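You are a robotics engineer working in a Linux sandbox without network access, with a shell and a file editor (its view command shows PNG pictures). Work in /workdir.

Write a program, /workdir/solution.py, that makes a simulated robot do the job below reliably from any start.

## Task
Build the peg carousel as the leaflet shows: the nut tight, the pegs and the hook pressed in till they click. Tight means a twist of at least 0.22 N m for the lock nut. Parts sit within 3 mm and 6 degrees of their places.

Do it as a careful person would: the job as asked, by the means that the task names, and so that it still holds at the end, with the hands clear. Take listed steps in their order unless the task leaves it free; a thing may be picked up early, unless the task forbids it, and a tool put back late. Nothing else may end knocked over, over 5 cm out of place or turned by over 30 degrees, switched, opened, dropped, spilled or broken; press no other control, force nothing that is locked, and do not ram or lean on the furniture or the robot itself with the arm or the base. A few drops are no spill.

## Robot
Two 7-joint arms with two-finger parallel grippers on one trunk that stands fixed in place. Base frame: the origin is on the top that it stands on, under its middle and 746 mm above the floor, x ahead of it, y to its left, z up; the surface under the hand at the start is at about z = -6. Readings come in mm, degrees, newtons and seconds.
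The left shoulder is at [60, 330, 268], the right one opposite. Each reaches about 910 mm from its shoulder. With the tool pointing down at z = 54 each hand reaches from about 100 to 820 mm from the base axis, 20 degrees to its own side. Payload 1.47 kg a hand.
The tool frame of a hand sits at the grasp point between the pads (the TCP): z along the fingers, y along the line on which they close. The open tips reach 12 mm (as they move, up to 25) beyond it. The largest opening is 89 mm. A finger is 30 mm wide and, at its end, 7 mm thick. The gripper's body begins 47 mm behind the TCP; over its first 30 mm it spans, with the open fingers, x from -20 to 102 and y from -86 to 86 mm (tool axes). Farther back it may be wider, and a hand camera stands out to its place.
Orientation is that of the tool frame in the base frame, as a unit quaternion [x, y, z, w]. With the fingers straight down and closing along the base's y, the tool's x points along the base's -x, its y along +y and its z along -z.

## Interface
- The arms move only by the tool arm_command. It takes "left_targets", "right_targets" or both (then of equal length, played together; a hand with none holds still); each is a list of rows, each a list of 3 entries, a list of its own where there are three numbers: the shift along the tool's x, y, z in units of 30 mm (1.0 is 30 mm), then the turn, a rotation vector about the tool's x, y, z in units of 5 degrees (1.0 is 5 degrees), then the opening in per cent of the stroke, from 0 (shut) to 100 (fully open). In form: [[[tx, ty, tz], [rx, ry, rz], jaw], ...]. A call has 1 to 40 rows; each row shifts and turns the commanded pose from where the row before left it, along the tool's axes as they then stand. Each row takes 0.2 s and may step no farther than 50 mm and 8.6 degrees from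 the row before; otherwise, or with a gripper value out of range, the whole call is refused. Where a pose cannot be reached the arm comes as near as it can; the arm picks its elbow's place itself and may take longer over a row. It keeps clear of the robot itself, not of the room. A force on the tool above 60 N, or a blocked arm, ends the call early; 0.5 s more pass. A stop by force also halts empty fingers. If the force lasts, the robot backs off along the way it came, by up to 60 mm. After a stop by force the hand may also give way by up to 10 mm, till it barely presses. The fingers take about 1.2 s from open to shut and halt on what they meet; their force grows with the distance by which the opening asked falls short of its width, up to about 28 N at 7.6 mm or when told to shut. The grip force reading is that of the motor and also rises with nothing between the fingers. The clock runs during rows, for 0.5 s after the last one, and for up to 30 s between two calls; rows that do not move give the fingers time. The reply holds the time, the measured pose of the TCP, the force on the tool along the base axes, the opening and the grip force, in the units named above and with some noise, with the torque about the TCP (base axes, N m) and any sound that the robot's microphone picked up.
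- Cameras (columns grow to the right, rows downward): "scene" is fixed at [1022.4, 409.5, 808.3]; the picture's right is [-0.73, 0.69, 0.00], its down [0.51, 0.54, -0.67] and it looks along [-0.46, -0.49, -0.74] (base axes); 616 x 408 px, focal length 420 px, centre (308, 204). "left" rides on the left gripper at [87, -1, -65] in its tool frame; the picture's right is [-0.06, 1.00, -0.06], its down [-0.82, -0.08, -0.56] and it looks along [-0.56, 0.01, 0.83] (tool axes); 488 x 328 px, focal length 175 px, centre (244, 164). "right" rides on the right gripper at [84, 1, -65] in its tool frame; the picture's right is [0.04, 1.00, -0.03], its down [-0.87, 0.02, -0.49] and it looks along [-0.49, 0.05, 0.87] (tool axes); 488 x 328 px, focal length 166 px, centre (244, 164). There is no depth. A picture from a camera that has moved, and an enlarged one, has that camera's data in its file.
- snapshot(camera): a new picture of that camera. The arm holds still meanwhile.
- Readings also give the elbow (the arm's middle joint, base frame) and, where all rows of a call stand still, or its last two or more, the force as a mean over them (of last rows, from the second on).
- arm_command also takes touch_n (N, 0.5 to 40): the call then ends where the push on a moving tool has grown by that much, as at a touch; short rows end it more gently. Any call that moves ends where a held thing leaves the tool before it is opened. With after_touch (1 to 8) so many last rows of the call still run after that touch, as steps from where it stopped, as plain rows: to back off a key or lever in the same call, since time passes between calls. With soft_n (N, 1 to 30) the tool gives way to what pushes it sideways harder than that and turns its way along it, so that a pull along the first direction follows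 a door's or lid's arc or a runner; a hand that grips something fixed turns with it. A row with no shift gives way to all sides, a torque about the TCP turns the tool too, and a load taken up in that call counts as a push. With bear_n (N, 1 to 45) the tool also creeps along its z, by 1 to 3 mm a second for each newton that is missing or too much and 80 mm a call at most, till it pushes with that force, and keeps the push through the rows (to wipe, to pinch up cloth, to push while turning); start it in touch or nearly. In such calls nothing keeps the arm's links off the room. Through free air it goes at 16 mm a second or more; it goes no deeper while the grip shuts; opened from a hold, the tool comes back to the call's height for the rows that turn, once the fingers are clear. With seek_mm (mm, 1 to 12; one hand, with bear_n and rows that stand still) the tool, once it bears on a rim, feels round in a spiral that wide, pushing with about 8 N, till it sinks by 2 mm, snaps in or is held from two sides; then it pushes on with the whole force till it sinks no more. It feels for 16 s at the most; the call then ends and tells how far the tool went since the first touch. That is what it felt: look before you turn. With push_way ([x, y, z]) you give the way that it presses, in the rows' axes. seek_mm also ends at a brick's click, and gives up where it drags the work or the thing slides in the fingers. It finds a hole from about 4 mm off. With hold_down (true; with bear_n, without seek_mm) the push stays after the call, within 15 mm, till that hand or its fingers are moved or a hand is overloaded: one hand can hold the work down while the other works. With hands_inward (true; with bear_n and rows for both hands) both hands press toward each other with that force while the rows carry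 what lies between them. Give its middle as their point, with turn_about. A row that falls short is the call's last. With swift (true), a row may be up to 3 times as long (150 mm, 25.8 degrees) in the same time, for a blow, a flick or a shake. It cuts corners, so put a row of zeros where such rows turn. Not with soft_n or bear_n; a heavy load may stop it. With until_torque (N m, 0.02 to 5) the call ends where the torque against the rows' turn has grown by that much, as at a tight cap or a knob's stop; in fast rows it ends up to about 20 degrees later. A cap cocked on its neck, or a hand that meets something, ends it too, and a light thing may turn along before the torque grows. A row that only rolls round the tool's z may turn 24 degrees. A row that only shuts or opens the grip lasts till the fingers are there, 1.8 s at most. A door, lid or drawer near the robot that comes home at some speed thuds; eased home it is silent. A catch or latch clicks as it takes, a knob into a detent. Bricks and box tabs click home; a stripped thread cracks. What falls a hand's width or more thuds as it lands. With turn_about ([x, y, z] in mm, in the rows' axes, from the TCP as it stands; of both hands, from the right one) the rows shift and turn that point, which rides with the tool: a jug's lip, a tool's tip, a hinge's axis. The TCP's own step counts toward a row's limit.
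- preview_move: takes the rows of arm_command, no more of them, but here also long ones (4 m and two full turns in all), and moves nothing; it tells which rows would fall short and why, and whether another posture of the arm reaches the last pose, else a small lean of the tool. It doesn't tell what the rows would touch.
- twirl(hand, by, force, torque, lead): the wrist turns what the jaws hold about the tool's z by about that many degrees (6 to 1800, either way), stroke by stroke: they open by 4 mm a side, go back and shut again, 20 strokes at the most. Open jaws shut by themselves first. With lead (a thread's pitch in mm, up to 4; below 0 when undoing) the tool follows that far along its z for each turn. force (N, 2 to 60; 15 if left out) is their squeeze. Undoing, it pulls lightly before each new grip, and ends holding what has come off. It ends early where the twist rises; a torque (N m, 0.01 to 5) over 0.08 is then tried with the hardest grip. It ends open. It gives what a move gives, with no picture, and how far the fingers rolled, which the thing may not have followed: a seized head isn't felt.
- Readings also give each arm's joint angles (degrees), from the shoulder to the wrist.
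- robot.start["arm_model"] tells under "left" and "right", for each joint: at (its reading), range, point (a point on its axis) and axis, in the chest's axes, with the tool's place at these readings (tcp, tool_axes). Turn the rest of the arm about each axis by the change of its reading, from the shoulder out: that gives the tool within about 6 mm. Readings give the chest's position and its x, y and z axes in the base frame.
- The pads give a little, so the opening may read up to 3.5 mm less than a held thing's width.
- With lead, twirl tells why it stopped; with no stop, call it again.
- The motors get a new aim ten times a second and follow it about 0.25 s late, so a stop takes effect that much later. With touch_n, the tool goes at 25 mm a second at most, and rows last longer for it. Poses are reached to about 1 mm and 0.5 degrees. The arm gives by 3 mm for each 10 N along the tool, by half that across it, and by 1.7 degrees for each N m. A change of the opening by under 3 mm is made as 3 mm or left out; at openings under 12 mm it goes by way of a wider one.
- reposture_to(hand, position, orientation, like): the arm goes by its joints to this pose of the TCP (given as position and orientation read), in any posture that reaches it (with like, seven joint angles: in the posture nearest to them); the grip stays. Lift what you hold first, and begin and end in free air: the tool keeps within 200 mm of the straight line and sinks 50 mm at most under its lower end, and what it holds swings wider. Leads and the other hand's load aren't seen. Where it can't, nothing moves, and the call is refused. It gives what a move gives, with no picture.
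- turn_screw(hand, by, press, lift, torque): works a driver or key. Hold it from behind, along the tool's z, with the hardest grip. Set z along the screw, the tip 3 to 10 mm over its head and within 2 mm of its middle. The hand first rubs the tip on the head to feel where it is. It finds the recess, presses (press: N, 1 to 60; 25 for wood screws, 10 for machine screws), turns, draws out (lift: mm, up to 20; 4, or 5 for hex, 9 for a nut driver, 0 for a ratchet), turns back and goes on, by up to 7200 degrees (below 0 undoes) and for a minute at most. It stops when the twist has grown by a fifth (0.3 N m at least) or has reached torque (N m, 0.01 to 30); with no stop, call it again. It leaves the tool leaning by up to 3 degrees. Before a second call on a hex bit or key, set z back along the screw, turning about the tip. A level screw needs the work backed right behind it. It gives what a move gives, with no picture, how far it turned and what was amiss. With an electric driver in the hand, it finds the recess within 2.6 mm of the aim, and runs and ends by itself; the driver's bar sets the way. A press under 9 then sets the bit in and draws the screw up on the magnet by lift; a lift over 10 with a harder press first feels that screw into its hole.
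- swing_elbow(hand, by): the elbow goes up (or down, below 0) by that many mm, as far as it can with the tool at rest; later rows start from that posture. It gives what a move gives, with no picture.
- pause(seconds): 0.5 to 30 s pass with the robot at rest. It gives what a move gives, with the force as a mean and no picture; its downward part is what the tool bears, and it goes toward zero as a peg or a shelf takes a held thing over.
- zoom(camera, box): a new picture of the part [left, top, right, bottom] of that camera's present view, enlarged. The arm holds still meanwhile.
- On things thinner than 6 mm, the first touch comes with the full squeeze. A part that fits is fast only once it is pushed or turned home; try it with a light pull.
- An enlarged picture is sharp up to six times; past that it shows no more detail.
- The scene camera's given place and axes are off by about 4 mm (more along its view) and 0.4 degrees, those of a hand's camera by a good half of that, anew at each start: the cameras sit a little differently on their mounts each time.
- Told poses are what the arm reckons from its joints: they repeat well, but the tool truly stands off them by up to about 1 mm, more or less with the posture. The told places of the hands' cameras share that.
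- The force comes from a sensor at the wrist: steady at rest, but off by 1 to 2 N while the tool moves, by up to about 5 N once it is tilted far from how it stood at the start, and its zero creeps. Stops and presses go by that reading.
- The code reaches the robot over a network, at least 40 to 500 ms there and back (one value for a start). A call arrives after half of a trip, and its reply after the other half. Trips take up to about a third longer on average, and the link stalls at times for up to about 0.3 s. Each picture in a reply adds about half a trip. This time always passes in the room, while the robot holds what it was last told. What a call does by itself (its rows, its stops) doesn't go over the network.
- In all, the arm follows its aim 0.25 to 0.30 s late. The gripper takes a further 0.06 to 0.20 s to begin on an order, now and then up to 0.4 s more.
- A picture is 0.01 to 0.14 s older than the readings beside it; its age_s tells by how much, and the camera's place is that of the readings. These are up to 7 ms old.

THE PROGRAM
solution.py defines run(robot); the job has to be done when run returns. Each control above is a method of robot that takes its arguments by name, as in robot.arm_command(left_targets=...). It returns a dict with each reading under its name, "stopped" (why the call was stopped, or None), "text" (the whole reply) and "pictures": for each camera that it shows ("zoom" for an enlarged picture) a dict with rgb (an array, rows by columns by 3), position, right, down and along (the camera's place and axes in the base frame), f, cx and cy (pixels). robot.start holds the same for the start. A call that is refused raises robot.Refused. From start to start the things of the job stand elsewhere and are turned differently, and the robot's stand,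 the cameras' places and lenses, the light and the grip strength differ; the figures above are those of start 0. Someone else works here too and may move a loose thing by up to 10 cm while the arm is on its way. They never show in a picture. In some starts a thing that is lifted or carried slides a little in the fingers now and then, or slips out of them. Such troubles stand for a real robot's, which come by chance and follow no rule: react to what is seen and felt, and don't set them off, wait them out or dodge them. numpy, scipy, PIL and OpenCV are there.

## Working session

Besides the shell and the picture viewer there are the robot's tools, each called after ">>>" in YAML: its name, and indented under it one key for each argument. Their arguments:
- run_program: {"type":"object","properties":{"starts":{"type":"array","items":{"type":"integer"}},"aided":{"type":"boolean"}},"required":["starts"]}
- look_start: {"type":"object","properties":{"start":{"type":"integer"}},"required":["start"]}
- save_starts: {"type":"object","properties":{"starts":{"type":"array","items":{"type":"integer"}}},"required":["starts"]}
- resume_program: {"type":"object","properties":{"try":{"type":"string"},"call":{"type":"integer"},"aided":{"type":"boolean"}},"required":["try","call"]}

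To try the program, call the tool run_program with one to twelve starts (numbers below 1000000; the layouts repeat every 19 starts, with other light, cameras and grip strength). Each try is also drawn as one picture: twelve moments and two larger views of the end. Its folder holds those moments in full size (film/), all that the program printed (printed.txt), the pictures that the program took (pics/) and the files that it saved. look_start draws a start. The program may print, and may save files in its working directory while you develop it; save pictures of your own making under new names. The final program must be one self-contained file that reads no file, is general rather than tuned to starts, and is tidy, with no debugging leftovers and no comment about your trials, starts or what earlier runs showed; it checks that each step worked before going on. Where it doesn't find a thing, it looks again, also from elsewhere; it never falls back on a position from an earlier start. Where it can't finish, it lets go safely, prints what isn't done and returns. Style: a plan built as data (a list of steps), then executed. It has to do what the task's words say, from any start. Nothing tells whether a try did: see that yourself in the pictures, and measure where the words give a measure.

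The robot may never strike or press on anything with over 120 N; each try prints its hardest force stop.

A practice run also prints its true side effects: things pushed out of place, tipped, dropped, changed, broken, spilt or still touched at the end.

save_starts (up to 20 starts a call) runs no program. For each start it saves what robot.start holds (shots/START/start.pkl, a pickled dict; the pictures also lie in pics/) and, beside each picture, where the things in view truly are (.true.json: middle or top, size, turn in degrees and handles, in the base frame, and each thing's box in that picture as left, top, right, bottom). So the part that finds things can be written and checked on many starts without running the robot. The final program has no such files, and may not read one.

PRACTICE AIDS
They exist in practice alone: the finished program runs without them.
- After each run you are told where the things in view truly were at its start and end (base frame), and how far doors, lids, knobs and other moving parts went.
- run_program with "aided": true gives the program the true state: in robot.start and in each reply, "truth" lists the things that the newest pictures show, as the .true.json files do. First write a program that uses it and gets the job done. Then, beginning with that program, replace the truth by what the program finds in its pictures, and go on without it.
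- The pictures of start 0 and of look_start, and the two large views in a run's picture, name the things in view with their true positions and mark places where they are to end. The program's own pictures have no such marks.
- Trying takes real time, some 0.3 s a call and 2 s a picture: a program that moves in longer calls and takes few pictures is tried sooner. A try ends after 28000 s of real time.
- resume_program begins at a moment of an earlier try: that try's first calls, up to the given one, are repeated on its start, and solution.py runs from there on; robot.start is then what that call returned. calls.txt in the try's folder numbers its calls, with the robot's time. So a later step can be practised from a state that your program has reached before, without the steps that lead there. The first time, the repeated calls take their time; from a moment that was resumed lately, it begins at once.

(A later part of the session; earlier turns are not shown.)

```bash
cd /workdir && cat tmp/st.out | tail -60 && ls src dev tmp | head -150 && wc -l src/*.py
```

```text
arm 25 129 [ -6. 168. -60.] 174 ok 4s 
arm 33 136 [ 60.  95. -47.] -47 ok 4s 
arm 41 132 [  2. 111. -48.] 179 ok 4s 
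arm 66 137 [ 81. -80. -47.] -121 ok 4s 
dev:
base0.py
base1.py
build.py
cal0.py
cal1.py
collect.py
ed.py
f.py
hits.sh
lg.sh
lib.py
map.py
meas.py
mock.py
resurvey.py
stress.py
tail.py
x_crack.py
x_drag.py
x_undo.py
x_undo2.py

src:
a_base.py
b_shapes.py
c_photo.py
d_parts.py
e_find.py
f_hand.py
g_scene.py
h_plan.py
i_cell.py
j_run.py

tmp:
a.png
a12.png
a13.png
a14.png
ai.py
arm.py
b.png
b1.py
b2.py
c1.py
c10.py
c2.py
c3.py
c4.py
c5.py
c6.py
c7.py
c8.py
c9.py
cal.pkl
cal0.npy
d1.py
dist.py
dr.py
e.py
e1.py
e2.py
e3.py
ev.py
fail027_start63_29.bin
fail027_start63_35.bin
fail027_start63_9.bin
fail029_start102_36.bin
fail029_start102_37.bin
fail0_31.bin
fail0_33.bin
fail11_10.bin
fail11_16.bin
fail11_31.bin
fail11_33.bin
fail11_35.bin
fail11h.bin
fail11y.bin
fail14_31.bin
fail14_9.bin
fail17_16.bin
fail17y.bin
fail1_16.bin
fail1r.bin
fail1y.bin
fail2_29.bin
fail3_13.bin
fail3_14.bin
fail3_15.bin
fail3_16.bin
fail3_17.bin
fail3_18.bin
fail3_19.bin
fail3_20.bin
fail3_21.bin
fail3_22.bin
fail3_23.bin
fail3_24.bin
fail3_25.bin
fail3_26.bin
fail3_27.bin
fail3_28.bin
fail3_29.bin
fail3_30.bin
fail3_31.bin
fail3_32.bin
fail3_33.bin
fail3_34.bin
fail3_35.bin
fail3_36.bin
fail3_37.bin
fail3r.bin
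fail5_8.bin
fail6_12.bin
fail6_13.bin
fail6_14.bin
fail6_28.bin
fail6r.bin
fail7a.bin
fin.py
final_028.py
final_033.py
found.pkl
fur0.pkl
fur1.pkl
fur10.pkl
fur11.pkl
fur13.pkl
fur14.pkl
fur15.pkl
fur16.pkl
fur17.pkl
fur2.pkl
fur3.pkl
fur4.pkl
fur5.pkl
fur6.pkl
fur7.pkl
fur8.pkl
fur9.pkl
g1.py
h1.py
h2.py
hub1.py
in1.py
k.py
l1.py
lf.py
lf1.py
   145 src/a_base.py
   171 src/b_shapes.py
   198 src/c_photo.py
   156 src/d_parts.py
   180 src/e_find.py
   238 src/f_hand.py
   124 src/g_scene.py
   412 src/h_plan.py
   528 src/i_cell.py
    57 src/j_run.py
  2209 total
```

```bash
cd /workdir && cat dev/x_drag.py && diff -r tmp/src_034 src
```

```text
def _drags(self):
    scene, B = self.scene, self.scene.board
    todo = [p for p in scene.loose if not p.racked and p.kind is not NUT]
    todo.sort(key=lambda p: -union(*[q.bulk for q in scene.loose if q is not p]).distance(p.skin).min())
    seen = {}
    for p in todo:
        key = 'peg' if p.kind in (RED, YELLOW) else p.kind.name
        seen[key] = seen.get(key, 0) + 1
        if seen[key] > 2 or p not in scene.loose: continue
        try:
            self.examine(p); hand = self.planner.by_side(p)[0]
            way = self.planner.stroke(hand, None, p, True)
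            if way is None: note(0, 'no way', key); continue
            T0 = p.T; i = p.skin[:, 2].argmax(); a = p.skin[i]; m = p.middle; pull = (way[4] - way[3])[:3, 3]
            self.rake(p, hand, None, True, way)
            q = min((q for q in scene.loose if q.kind is p.kind and not q.racked), key=lambda q: norm(q.middle - m - pull / 2))
            note(0, 'DRAG', key, T0[2, :3], 'tilt', round(arccos(-way[3][2, 2])), 'pull', pull[:2], 'top', (q.skin[i] - a)[:2], 'mid', (q.middle - m)[:2])
        except (Trouble, ValueError) as e:
            note(0, 'T', e); self.recover()
    for p in [p for p in scene.loose if p.kind is ARM and not p.racked]:
        try:
            self.examine(p); hand = self.planner.by_side(p)[0]
            reach = next(self.planner.reaches(hand, p, grips(ARM).pinches == 4), None)
            if reach:
                self.put_down(self.take(p, reach)); q = scene.loose[-1]; T = q.T; self.examine(q); note(0, 'TENON', p.T[2, :3], q.T[2, :3], untwist(inv(T) @ q.T))
        except (Trouble, ValueError) as e:
            note(0, 'T', e); self.recover()
PLAN[3:] = [Step('drags', _drags)] + PLAN[44:]
diff -r tmp/src_034/d_parts.py src/d_parts.py
73c73,74
<              Pinch(shift(88, 0, 4) @ turn(x=90), 8, False, 0)],
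---
>              Pinch(shift(88, 0, 4) @ turn(x=90), 8, False, 0),
>              Pinch(shift(z=-9) @ turn(z=90) @ DOWN, 10, False, 4)],
diff -r tmp/src_034/e_find.py src/e_find.py
170c170,171
<         fits = [fit for fit in fits if solids.distance(apply(fit[0], kind.skin)).min() > -4]
---
>         fits = [(T, met) for T, met in fits if solids.distance(apply(T, kind.skin)).min() > -4
>                 and apply(inv(board) @ T, kind.middle)[1] > TABLE_EDGE - 8]
diff -r tmp/src_034/h_plan.py src/h_plan.py
262,263c262,263
<     def stroke(self, hand, load, part):
<         """The way on which the shut fingers, or the tenon of an arm in them, come down behind a part to draw it along.
---
>     def stroke(self, hand, load, part, on_top):
>         """The way on which the shut fingers, or the tenon of an arm in them, draw a part along: from behind or on its top.
271c271,272
<         spots = lattice(range(-60, 61, 3), range(-60, 61, 3), (TABLE_TOP + 1.3, MAT_TOP + 1.3))
---
>         levels = [part.skin[:, 2].max() - board[2, 3] + 2.5] if on_top else [TABLE_TOP + 1.3, MAT_TOP + 1.3]
>         spots = lattice(range(-60, 61, 3), range(-60, 61, 3), levels)
278c279,280
<             spot, hold = np.nonzero(np.outer(depths < -1.5, np.isfinite(efforts)))
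---
>             bites = part.bulk.distance(spots) < 3.5 if on_top else depths < -1.5
>             spot, hold = np.nonzero(np.outer(bites, np.isfinite(efforts)))
292a295,303
>     def rakes(self, part):
>         """The means to rake a part with, best first: a hand, its reach for an arm if it needs one, and if it bears on top."""
>         hands = self.by_side(part)
>         yield from ((hand, None, False) for hand in hands)
>         if RAKE in self.scene.built and (NUT, 0) not in self.scene.built:
>             reaches = self.reaches(hands[0], self.scene.built[RAKE], grips(ARM).pinches == 1)
>             yield from ((hands[0], reach, False) for reach in islice(reaches, 0, 12, 3))
>         yield from ((hand, None, True) for hand in hands)
> 
294,296c305,307
<         """A hand and its stroke to rake a part out; and, if fingers will not do, its reach for an arm to rake with."""
<         for hand in self.by_side(part):
<             way = self.stroke(hand, None, part)
---
>         """The first of these means that has a stroke, and that stroke."""
>         for hand, reach, on_top in self.rakes(part):
>             way = self.stroke(hand, reach and reach.load, part, on_top)
298,304c309
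<                 return hand, way, None
<         if RAKE in self.scene.built and (NUT, 0) not in self.scene.built:
<             hand = self.by_side(part)[0]
<             for reach in islice(self.reaches(hand, self.scene.built[RAKE], grips(ARM).pinches == 1), 0, 12, 3):
<                 way = self.stroke(hand, reach.load, part)
<                 if way is not None:
<                     return hand, way, reach
---
>                 return hand, reach, on_top, way
diff -r tmp/src_034/i_cell.py src/i_cell.py
289c289
<     def rake(self, part, hand, way, reach):
---
>     def rake(self, part, hand, reach, on_top, way):
291c291
<         note(1, 'rake', part.kind.name, hand.side, bool(reach), (inv(self.scene.board) @ way)[2:, :3, 3])
---
>         note(1, 'rake', part.kind.name, hand.side, bool(reach), on_top, (inv(self.scene.board) @ way)[2:, :3, 3])
303c303,306
<         hand.move(way[4], touch_n=6)
---
>         if on_top:
>             hand.move(shift(z=-6) @ hand.pose, touch_n=3)
>             hand.move(shift(z=-2.5) @ hand.pose)
>         hand.move(way[4] @ inv(way[3]) @ hand.pose, touch_n=8 if on_top else 6)
```

```bash
cd /workdir && grep -c _drags solution.py; pgrep -af stress; cat src/h_plan.py
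```

```text
2
14738 sh -c python dev/stress.py arm '[25,33,41,66]'; python dev/stress.py peg '[10,15,26,28,39,49]'; python dev/stress.py hook '[17,23,32,55,63,65]'


# ---------------------------------------------------------------- planning grips and ways

# way: the poses from free air to the tool's pose; exit: those that lead back to free air.
Reach = namedtuple("Reach", "cost hand load opening way exit")

MOST_TILT = 66
HANDOVER_COST = 4
STANDOFF, HOVER = 55, 30
ASTRIDE = 46      # the opening with which the fingers come down round an arm's end
RAKE = (ARM, 0)   # the seat of the arm that is borrowed to rake with


def cheapest(costs, groups, each=1):
    """Indices by rising cost, with at most so many from each group."""
    order = np.lexsort((costs, groups))
    order = order[np.arange(len(order)) - np.searchsorted(groups[order], groups[order]) < each]
    return order[np.argsort(costs[order])]


def trace(way):
    """Closely spaced poses along a way, without its first."""
    return np.concatenate([line(a, b, 6)[1:] for a, b in zip(way, way[1:])])


def room(obstacles, tools, width, load=None):
    """For each tool pose, how near the gripper and its load come to the obstacles."""
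    points, palm = hand_points(width)
    points = points if load is None else np.r_[points, load.skin]
    return np.minimum(obstacles.clearance(tools, points), obstacles.clearance(tools, palm, 25) - 5)


class Planner:
    """Chooses grips, postures and ways that are clear of all that the scene holds."""

    def __init__(self, scene, hands):
        self.scene, self.hands = scene, hands

    def other(self, hand):
        return self.hands[hand is self.hands[0]]

    def by_side(self, part):
        """Both hands, first the one on the part's side."""
        return sorted(self.hands, key=lambda hand: -hand.sign * apply(inv(self.scene.board), part.middle)[0])

    def obstacles(self, hand, *but):
        return union(self.scene.things(*but), self.other(hand).shape)

    def without(self, parts):
        """A planner for the scene as it will be once these loose parts are gone."""
        cleared = copy(self.scene)
        cleared.loose = [part for part in cleared.loose if part not in parts]
        return Planner(cleared, self.hands)

    def route(self, hand, goal):
        """Two poses, above the hand and above the goal, between which the arm can swing; and its last posture."""
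        obstacles, here = self.obstacles(hand), hand.pose
        least = min(0, hand.arm_room(obstacles, hand.joints[None])[0] - 3)
        levels = self.scene.board[2, 3] + np.array([-99, 90, 150, 220, 300])
        for margin, back, level, pull in product((16, 8), (0, 90), levels, (0, 0.15, 0.3)):
            ends = [pose((hand.shoulder - T[:3, 3]) * (pull, pull, 0) * (level > T[2, 3]))
                    @ shift(z=max(level - T[2, 3], 0)) @ T for T in np.array([here, goal]) @ shift(z=-back)]
            Q, free = hand.postures(ends, obstacles)
            Q[:1] = hand.chain.follow(hand.joints, ends[:1])
            if np.allclose(ends[0], here):
                Q[0], free[0] = hand.joints, 1
            if free.min() <= least:
                continue
            swing = np.linspace(*Q, int(np.abs((Q[1] - Q[0]) * (20, 20, 10, 15, 8, 8, 4)).max()) + 3)
            path = np.r_[line(here, ends[0], 20), hand.chain.forward(swing)[0][1:-1], line(ends[1], goal, 20)]
            gaps = room(obstacles, path, hand.width, hand.load)
            gone = np.r_[0, np.cumsum(norm(np.diff(path[:, :3] * (60, 60, 60, 1), axis=0), axis=(1, 2)))]
            wanted = np.minimum(gaps[0] + 0.05 * gone, gaps[-1] + 0.05 * (gone[-1] - gone)).clip(max=margin) - 2
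            if (gaps > wanted).all() and hand.arm_room(obstacles, np.r_[swing, hand.chain.follow(Q[1], [goal])]).min() > least:
                return *ends, Q[1]
        return None

    def vantage(self, hand, points, distance, earlier):
        """The tool pose whose camera best shows what the earlier photos show little of, or from one side only."""
        things, middle = self.scene.things(), points.mean(0)
        screens = things[things.distances(points).min(1) > -1]
        angles = lattice(range(0, 360, 30), (12, 30, 45, 58), (0, 90, 180, 270), (14, 35))
        tools = np.array([hand.facing(middle, distance, *some) for some in angles])
        obstacles = self.obstacles(hand)
        costs = hand.effort(tools, obstacles) + angles[:, 1] / 20
        usable = np.flatnonzero((costs < 9) & (obstacles.clearance(tools, hand_outposts(hand.width), 50) > 45))
        usable = usable[cheapest(costs[usable], usable // 8, 2)]
        if len(usable) == 0:
            raise Trouble(f"the {hand.side} hand has no place to look from")
        worth = np.array([hand.view(tools[k]).behind(screens).sees(points) for k in usable], float)
        sights = (tools[usable] @ hand.mount)[:, :3, 3] - middle
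        for photo in earlier:
            sight = photo.T[:3, 3] - middle
            apart = arccos(sights @ sight / distance / norm(sight))
            worth *= np.where(photo.behind(screens).sees(points), 0.05 + 0.45 * (apart[:, None] / 60).clip(max=1), 1)
        return tools[usable[np.argmax(np.log(worth.sum(1) + 1e-9) - 0.08 * costs[usable])]]

    def seating(self, hand, load, seat):
        """The pose of the part at its seat in which this hand best brings it there, if there is one."""
        if load.pinch is not load.kind.pinches[0] or arccos(-load.T[2, 2]) > load.kind.lean + 10:
            return None
        places = np.array([seat @ turn(z=spin) for spin in load.kind.spins])
        tools, obstacles = places @ inv(load.T), self.scene.things()
        costs = np.maximum(*(hand.effort(shift(z=z) @ tools, obstacles) for z in (0, load.kind.entry + 30)))
        gaps = np.minimum(*(room(obstacles, tools, load.pinch.width + extra) for extra in (0, RELEASE)))
        costs += np.where(gaps > 0.3, 2 * nearness(gaps, 4), np.inf)
        return places[costs.argmin()] if np.isfinite(costs.min()) else None

    def meeting(self, giver, load, seat):
        """Where the giver holds its load out, and the other hand's reach for a grip that can seat it."""
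        taker, kind, table = self.other(giver), load.kind, grips(load.kind)
        body = union(PALM, fingers(load.pinch.width), fingers(load.pinch.width + OPENINGS[0]))
        frames = [load.T @ turn(z=spin) for spin in (range(0, 180, 30) if kind.is_round else [0])]
        frame, grip = lattice(range(len(frames)), np.flatnonzero(table.seats)).astype(int).T
        tools = np.array(frames)[frame] @ table.tools[grip]
        opening = kind.pinches[0].width + OPENINGS[0]
        gaps = body.clearance(tools, hand_outposts(opening))
        costs = table.costs[grip] + arccos(-table.tools[grip, 2, 2]) / 20 + 3 * nearness(gaps, 8) + 99 * (gaps < 2)
        tried = 0
        for k in cheapest(costs, 10000 * frame + table.groups[grip])[:30]:
            taken = Part(kind, inv(table.tools[grip[k]]), kind.pinches[0])
            path = line(tools[k] @ shift(z=-STANDOFF), tools[k], 12)
            if room(body, path, opening).min() < 2 or room(body, tools[k], taken.pinch.width)[0] < 2:
                continue
            tried += 1
            if tried < 9 and self.seating(taker, taken, seat) is not None:
                place = self.meeting_place(giver, load, path)
                if place is not None:
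                    return place, Reach(costs[k], taker, taken, opening, place @ path[[0, -1]], [])
        return None

    def meeting_place(self, giver, load, path):
        """A pose of the giver, low and beside the carousel, at which the taker can follow a path in its frame."""
        taker, board, things = self.other(giver), self.scene.board, self.scene.things()
        across = Rotation.align_vectors([(0, giver.sign, 0)], [path[0, :3, 2] - (0, 0, 1)])[0].as_matrix()
        turns = np.array([turn(z=yaw) @ turn(x=tilt) @ turn(y=roll) @ pose(axes=across)
                          for yaw, tilt, roll in product((-50, -25, 0, 25, 50), (-25, 0, 25), range(0, 360, 20))])
        turns = turns[(turns[:, 2, 2] < 0.2) & ((turns @ path[0])[:, 2, 2] < 0.2)]
        spots = lattice((-160, 160), (-90, 0), (20, 70, 130))
        places = np.concatenate([pose(spot) @ turns for spot in apply(board, spots)])
        costs = giver.effort(places, things) + (places[:, 2, 3] - board[2, 3]) / 80
        for hand, T in ((taker, path[0]), (taker, path[-1]), (giver, shift(z=-STANDOFF))):
            best = np.argsort(costs)[:len(costs) // 2]
            places, costs = places[best], costs[best] + hand.effort(places[best] @ T, things) / 2
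        for place in places[np.argsort(costs)[:np.isfinite(costs).sum()]]:
            if (room(things, [place, place @ shift(z=-STANDOFF)], 50, load).min() > 15
                    and room(things, place @ path[[0, -1]], 50).min() > 15
                    and taker.postures(place @ path[-1], giver.shape_at(place, giver.postures(place, things)[0][0]))[1] > 7):
                return place
        return None

    def reaches(self, hand, part, allowed=True):
        """The ways in which a hand can take a part up with the grips allowed, best first."""
        kind, table, obstacles = part.kind, grips(part.kind), self.scene.things(part)
        spins = [0]
        if kind.is_round:
            lying = heading(part.T[2]) + np.array([0, -12, 12, -25, 25, -40, 40])
            spins = lying if abs(part.T[2, 2]) < 0.9 else range(0, 180, 15)
        frames = [[part.T @ turn(z=spin)] * len(kind.pinches) for spin in spins]
        frames.insert(0, [levelled(frames[0][0], pinch) for pinch in kind.pinches])
        tools = np.array(frames)[:, table.pinches] @ table.tools
        frame, grip = np.nonzero((arccos(-tools[..., 2, 2]) < MOST_TILT) & allowed)
        tools, groups = tools[frame, grip], 10000 * frame + table.groups[grip]
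        near = obstacles[obstacles.distances(part.middle)[:, 0] < 160]
        gaps = np.zeros(len(tools))
        for index, pinch in enumerate(kind.pinches):
            for points in (hand_outposts(pinch.width)[:8:3], hand_outposts(pinch.width + OPENINGS[-1])):
                some = (table.pinches[grip] == index) & (gaps >= 0)
                gaps[some] = near.clearance(tools[some], points, 6) - 1
        free = np.flatnonzero(gaps > 0)
        costs = table.costs[grip] + arccos(-tools[:, 2, 2]) / 30 + 2 * nearness(gaps, 3) + 2 * (frame == 0)
        free = free[cheapest(costs[free], groups[free], 3)]
        costs[free] += hand.effort(tools[free], obstacles)
        exits = self.exits(part, obstacles)
        for k in sorted(free[np.isfinite(costs[free])], key=costs.__getitem__)[:60]:
            load = Part(kind, inv(table.tools[grip[k]]), kind.pinches[table.pinches[grip[k]]])
            found = self.ways(hand, tools[k], load.pinch.width, part, obstacles, exits)
            if found:
                yield Reach(costs[k], hand, load, *found)

    def exits(self, part, obstacles):
        """The series of shifts by which a part itself can come away: straight up, or first a little up and aside."""
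        gaps = obstacles.distances(part.skin).min(1)
        touching, around = obstacles[(gaps > -2) & (gaps < 1.5)], obstacles[(gaps >= 1.5) & (gaps < 120)]
        sideways = [(self.scene.board @ turn(z=yaw))[:3, 0] for yaw in range(0, 360, 45) if not part.racked]
        series = [[(0, 0, 70)]] + [[(0, 0, z), far * way + (0, 0, z), far * way + (0, 0, 70)]
                                   for far, way, z in product((20, 45, 75), sideways, (4, 23))]
        free = []
        for shifts in series:
            path = trace([pose()] + [pose(step) for step in shifts])
            if around.clearance(path, part.skin).min() > 0.5 and (
                    part.racked or touching.clearance(path, part.skin).min() > -2.5):
                free.append(shifts)
        return free

    def ways(self, hand, tool, width, part, obstacles, exits):
        """The opening, the way in and the way out for a grip, if it has them."""
        def first_free(series, things, opening):
            for shifts in series:
                way = np.array([tool] + [pose(step) @ tool for step in shifts])
                path = trace(way)
                if (things.clearance(path, hand_outposts(opening)).min() > 0.7 and room(things, path, opening).min() > 0.7
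                        and np.isfinite(hand.effort(way, obstacles)).all()):
                    return way
            return None

        for opening in (min(width + extra, int(STROKE)) for extra in OPENINGS):
            if room(obstacles, tool, opening)[0] > 0.9 and room(obstacles, tool, width)[0] > 0.9:
                way_in = first_free([[-70 * tool[:3, 2]], [(0, 0, 70)], *exits], union(obstacles, part.bulk), opening)
                way_out = None if way_in is None else first_free(exits, obstacles, width)
                if way_out is not None:
                    return opening, way_in[::-1], way_out[1:]
        return None

    def pick(self, part, seat=None):
        """The best reach for a part: to seat it with the same hand, else with the other, else to lay it elsewhere."""
        table, fallback = grips(part.kind), None
        for hand in self.by_side(part):
            best = next(self.reaches(hand, part), None)
            fallback = fallback or best
            if best and seat is None:
                break
            if best:
                direct = next((reach for reach in islice(self.reaches(hand, part, table.seats), 25)
                               if self.seating(hand, reach.load, seat) is not None), None)
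                if direct and direct.cost < best.cost + HANDOVER_COST:
                    return direct
                passed = next((reach for reach in islice(self.reaches(hand, part, table.passes), 5)
                               if self.meeting(hand, reach.load, seat)), None)
                if passed or direct:
                    return passed or direct
        return fallback

    def easiest(self, parts):
        """Of parts of one kind, the one to take next: upright arms first, but lying pegs while there is most room."""
        order = sorted(parts, key=lambda part: (part.misses // 2, round(part.T[2, 2]) * (-1 if part.kind is ARM else 1)))
        return next((part for part in order if self.pick(part)), order[0])

    def in_the_way(self, part, means):
        """Of the fewest near neighbours without which the means would get at a part, one that can be taken up."""
        gaps = {other: other.bulk.distance(part.skin, 110).min() + 40 * other.racked for other in self.scene.loose}
        near = sorted((other for other in gaps if gaps[other] < 110 and other is not part), key=gaps.get)[:7]
        if not means(self.without(near), part):
            return None
        group = next((near[:count] for count in range(len(near)) if means(self.without(near[:count]), part)), near)
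        return next((other for other in reversed(group) if self.pick(other)), None)

    def pulls(self, part):
        """Level shifts that bring a part farther into the open, best first."""
        board, solids, things, found = self.scene.board, self.scene.solids, self.scene.things(part), []
        column = np.r_[part.skin, part.skin + (0, 0, 45)]
        for yaw, far in product(range(0, 360, 30), (35, 55, 80)):
            pull = far * (board @ turn(z=yaw))[:3, 0]
            before, after = (solids[len(GROUND.poses):].distance(column + step, 30).mean() for step in (0, pull))
            tracks = np.linspace(part.skin, part.skin + pull, far // 4) + (0, 0, 3)
            stuck, bumped = ((shape.distance(tracks).min(0) < 0).mean() for shape in (solids, things))
            brink = apply(inv(board), part.skin + pull)[:, 1].min() - TABLE_EDGE
            found.append((before - after + 80 * stuck + 8 * bumped + far / 12 + 60 * nearness(brink, 70), pull))
        return [pull for cost, pull in sorted(found, key=lambda item: item[0])[:10] if cost < 10]

    def stroke(self, hand, load, part, on_top):
        """The way on which the shut fingers, or the tenon of an arm in them, draw a part along: from behind or on its top.

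        It leads over the end of the stroke, over its start and down, and then along the stroke.
        """
        board, things, width = self.scene.board, self.scene.things(part), load.pinch.width if load else 0
        prongs = [shift(z=ARM.entry) @ inv(load.T)] if load else [on_tiptoe(tilt, 0) for tilt in (0, -25, 25, -45, 45)]
        holds = np.array([pose(axes=board[:3, :3]) @ turn(z=yaw) @ prong for prong in prongs for yaw in range(0, 360, 15)])
        efforts = hand.effort(pose(part.middle) @ holds, things) + arccos(-holds[:, 2, 2]) / 30
        levels = [part.skin[:, 2].max() - board[2, 3] + 2.5] if on_top else [TABLE_TOP + 1.3, MAT_TOP + 1.3]
        spots = lattice(range(-60, 61, 3), range(-60, 61, 3), levels)
        spots = apply(board, spots + apply(inv(board), part.middle) * (1, 1, 0))
        spots = spots[self.scene.things().distance(spots + (0, 0, 6)) > 7]
        points = np.r_[hand_outposts(width), load.skin[::3]] if load else hand_outposts(width)
        for pull in self.pulls(part):
            ahead = spots[:, None] + np.outer(range(8, 25, 2), pull / norm(pull))
            depths = np.minimum(*(part.bulk.distance(ahead + (0, 0, z)) for z in (2.5, 7))).min(1)
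            bites = part.bulk.distance(spots) < 3.5 if on_top else depths < -1.5
            spot, hold = np.nonzero(np.outer(bites, np.isfinite(efforts)))
            costs = efforts[hold] + np.abs(np.cross(spots[spot] - part.middle, pull)[:, 2]) / norm(pull) / 6
            tools = holds[hold]
            tools[:, :3, 3] += spots[spot]
            gaps = np.minimum(self.scene.things()[len(GROUND.poses):].clearance(tools, points, 4),
                              4 * things.clearance(pose(pull) @ tools, points, 4))
            free = np.flatnonzero(gaps > 1.5)
            for k, lift in product(free[cheapest((costs - gaps)[free], hold[free], 3)][:25], (80, 24, 17)):
                way = np.array([shift(z=z) @ pose(along * pull) @ tools[k]
                                for along, z in ((1, 90), (1, lift), (0, lift), (0, 0), (1, 0), (1, 90))])
                if (room(things, trace(way), width, load).min() > 0.7 and room(part.bulk, trace(way[:4]), width, load).min() > 1.5
                        and np.isfinite(hand.effort(way, things)).all()):
                    return way[:5]
        return None

    def rakes(self, part):
        """The means to rake a part with, best first: a hand, its reach for an arm if it needs one, and if it bears on top."""
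        hands = self.by_side(part)
        yield from ((hand, None, False) for hand in hands)
        if RAKE in self.scene.built and (NUT, 0) not in self.scene.built:
            reaches = self.reaches(hands[0], self.scene.built[RAKE], grips(ARM).pinches == 1)
            yield from ((hands[0], reach, False) for reach in islice(reaches, 0, 12, 3))
        yield from ((hand, None, True) for hand in hands)

    def raking(self, part):
        """The first of these means that has a stroke, and that stroke."""
        for hand, reach, on_top in self.rakes(part):
            way = self.stroke(hand, reach and reach.load, part, on_top)
            if way is not None:
                return hand, reach, on_top, way
        return None

    def resting(self, hand, load):
        """A tool pose that lays the load on a free spot of the mat."""
        kind, board, things = load.kind, self.scene.board, self.scene.things()
        lays = []
        for stance, spin in product(kind.stances, kind.spins if kind.is_round else [0]):
            T = stance @ turn(z=spin) @ pose(-kind.middle)
            pointing = (T @ inv(load.T))[:3, 2]
            askew = max(arccos(-pointing[2]) - 55, 0)
            T = turn(y=askew) @ turn(z=-heading(pointing)) @ T
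            tool = shift(z=MAT_TOP - apply(T, kind.skin)[:, 2].min()) @ T @ inv(load.T)
            drop = max(1 - GROUND.clearance(tool, hand_outposts(load.pinch.width))[0], 0)
            cost = drop + apply(tool, load.middle)[2] + arccos(-tool[2, 2]) / 15 + 2 * askew * (kind is HOOK)
            lays.append((cost, shift(z=drop) @ tool))
        spots = lattice(range(-270, 291, 20), range(-100, 101, 20), [0])
        free = things[len(GROUND.poses):].distance(apply(board, spots + (0, 0, MAT_TOP + 15)), 80)
        free = np.minimum(free, JIG.distance(spots, 80))
        spots, free = spots[np.argsort(-free)[:40]], -np.sort(-free)[:40]
        for _, lay in sorted(lays, key=lambda item: item[0])[:3]:
            tools = np.array([board @ pose(spot) @ turn(z=yaw) @ lay for spot in spots for yaw in range(0, 360, 30)])
            gaps = things[len(GROUND.poses):].clearance(tools, np.r_[load.skin[::4], hand_outposts(50)], 30)
            costs = hand.effort(tools, things) - np.repeat(free, 12) / 20 - gaps / 5
            for k in np.argsort(costs)[:10]:
                path = line(shift(z=4) @ tools[k], shift(z=20) @ tools[k] @ shift(z=-STANDOFF), 10)
                if np.isfinite(costs[k]) and room(things, path, load.pinch.width + RELEASE, load).min() > 2:
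                    return tools[k]
        raise Trouble(f"there is no free spot for the {kind.name}")

    def bearing(self, hand, part, obstacles):
        """A cost, and the stand (hand, part, tool pose) in which the shut fingertips rest on a part from above."""
        spot, width, angles = (0, 0, 12), 0, lattice(range(0, 360, 15), (0, -15, 15, -30, 30))
        if part.kind is HOOK:
            spot, width, angles = (0, 0, 22.5), 6, lattice(HOOK.spins, [0])
        if part.kind is ARM:
            spot, angles = (17, 0, 8), lattice(range(0, 360, 20), (-35, 35, -50, 50))
        top = pose(apply(part.T, spot)) @ turn(z=heading(part.T[:, 0]))
        tools = np.array([top @ turn(z=spin) @ on_tiptoe(tilt, width) for spin, tilt in angles])
        outward, across = (top[:2, 3] - origin[:2] for origin in (hand.shoulder, self.scene.hub[:, 3]))
        costs = np.maximum(*(hand.effort(shift(z=z) @ tools, obstacles) for z in (0, HOVER))) + np.abs(angles[:, 1]) / 8
        costs += np.abs(tools[:, :2, 1] @ outward) / norm(outward) - tools[:, :2, 0] @ across / 200 + norm(outward) / 100
        costs[room(obstacles, tools, width) < 2] = np.inf
        return costs.min(), (hand, part, tools[costs.argmin()])

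    def holding_down(self, part, busy, tool):
        """The same for the other hand, while the busy one works round a pose."""
        body = busy.shape_at(tool, busy.postures(tool, self.scene.things())[0][0])
        taken = [body.at(pose(offset)) for offset in lattice((-15, 15), (-15, 15), (-HOVER, HOVER))]
        return self.bearing(self.other(busy), part, union(self.scene.things(part), *taken))

    def pressing(self, part, counterparts):
        """The stands of the hands: one on any of the counterparts, to hold it down, and then one on the part."""
        options = []
        for hand in self.hands:
            cost, stand = self.bearing(hand, part, self.scene.things(part))
            for counterpart in counterparts:
                extra, hold = self.holding_down(counterpart, hand, stand[2])
                options.append((cost + extra / 2 - norm(counterpart.middle - part.middle) / 15, [hold, stand]))
            if not counterparts:
                options.append((cost, [stand]))
        cost, stands = min(options, key=lambda option: option[0])
        if not np.isfinite(cost):
            raise Trouble(f"no hand can press the {part.kind.name}")
        note(1, 'pressing', [(hand.side, round(arccos(-tool[2, 2]))) for hand, _, tool in stands], cost)
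        return stands

    def screwing(self):
        """The hand that turns the nut and its pose at the middle of a stroke; the other's pose astride an arm's end."""
        scene, options = self.scene, []
        sweep = union(disc(114, (95, 175)), disc(64, (55, 350))).at(scene.hub)
        for hand in self.hands:
            outward = heading(scene.hub[:3, 3] - hand.shoulder)
            middle = pose(scene.built[NUT, 0].T[:3, 3] + (0, 0, 5 + tip(36))) @ turn(z=outward + 180) @ DOWN
            turning = hand.effort(middle, scene.things())[0] + norm(middle[:3, 3] - hand.shoulder) / 200
            for arm in scene.arms.values():
                tools = np.array([arm.T @ shift(EYES[1], 0, 4) @ DOWN @ turn(y=tilt) @ shift(z=-12) @ turn(z=flip)
                                  for tilt, flip in product((40, 50, 60, 68), (0, 180))])
                gaps = np.minimum(room(sweep, tools, 40), 4 * room(scene.things(arm), tools, 40))
                costs = np.maximum(*(self.other(hand).effort(tools @ shift(z=-z), union(sweep, scene.things()))
                                     for z in (0, STANDOFF))) + np.where(gaps > 4, 4 * nearness(gaps, 16), np.inf)
                options.append((turning + costs.min(), hand, middle, tools[costs.argmin()]))
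        cost, *choice = min(options, key=lambda option: option[0])
        if not np.isfinite(cost):
            raise Trouble("no hand can steady the carousel")
        return choice

    def straightening(self, spoke):
        """One hand's stand across the hub from an arm; the other's pose astride its outer eye, in its seat's frame."""
        scene, options = self.scene, []
        things = scene.things(scene.arms[spoke], scene.built[RED, spoke])
        for hand, tilt, flip in product(self.hands, (0, 20, 40), (0, 180)):
            astride = shift(EYES[1], 0, 1) @ DOWN @ turn(y=tilt) @ shift(z=-tip(25)) @ turn(z=flip)
            way = scene.seat(ARM, spoke) @ line(astride, astride @ shift(z=-STANDOFF), 30)
            gap = room(things, way, ASTRIDE).min()
            cost = hand.effort(way, things).max() + norm(way[0, :3, 3] - hand.shoulder) / 60 + tilt / 15
            if gap > 4 and np.isfinite(cost):
                options.append((cost + 4 * nearness(gap, 15), hand, astride, way[0]))
        for _, hand, astride, tool in sorted(options, key=lambda option: option[0]):
            cost, hold = min((self.holding_down(scene.arms[(spoke + k) % 6], hand, tool) for k in (2, 3, 4)),
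                             key=lambda option: option[0])
            if np.isfinite(cost):
                return hold, astride
        raise Trouble("the hands cannot get at the arm")
```

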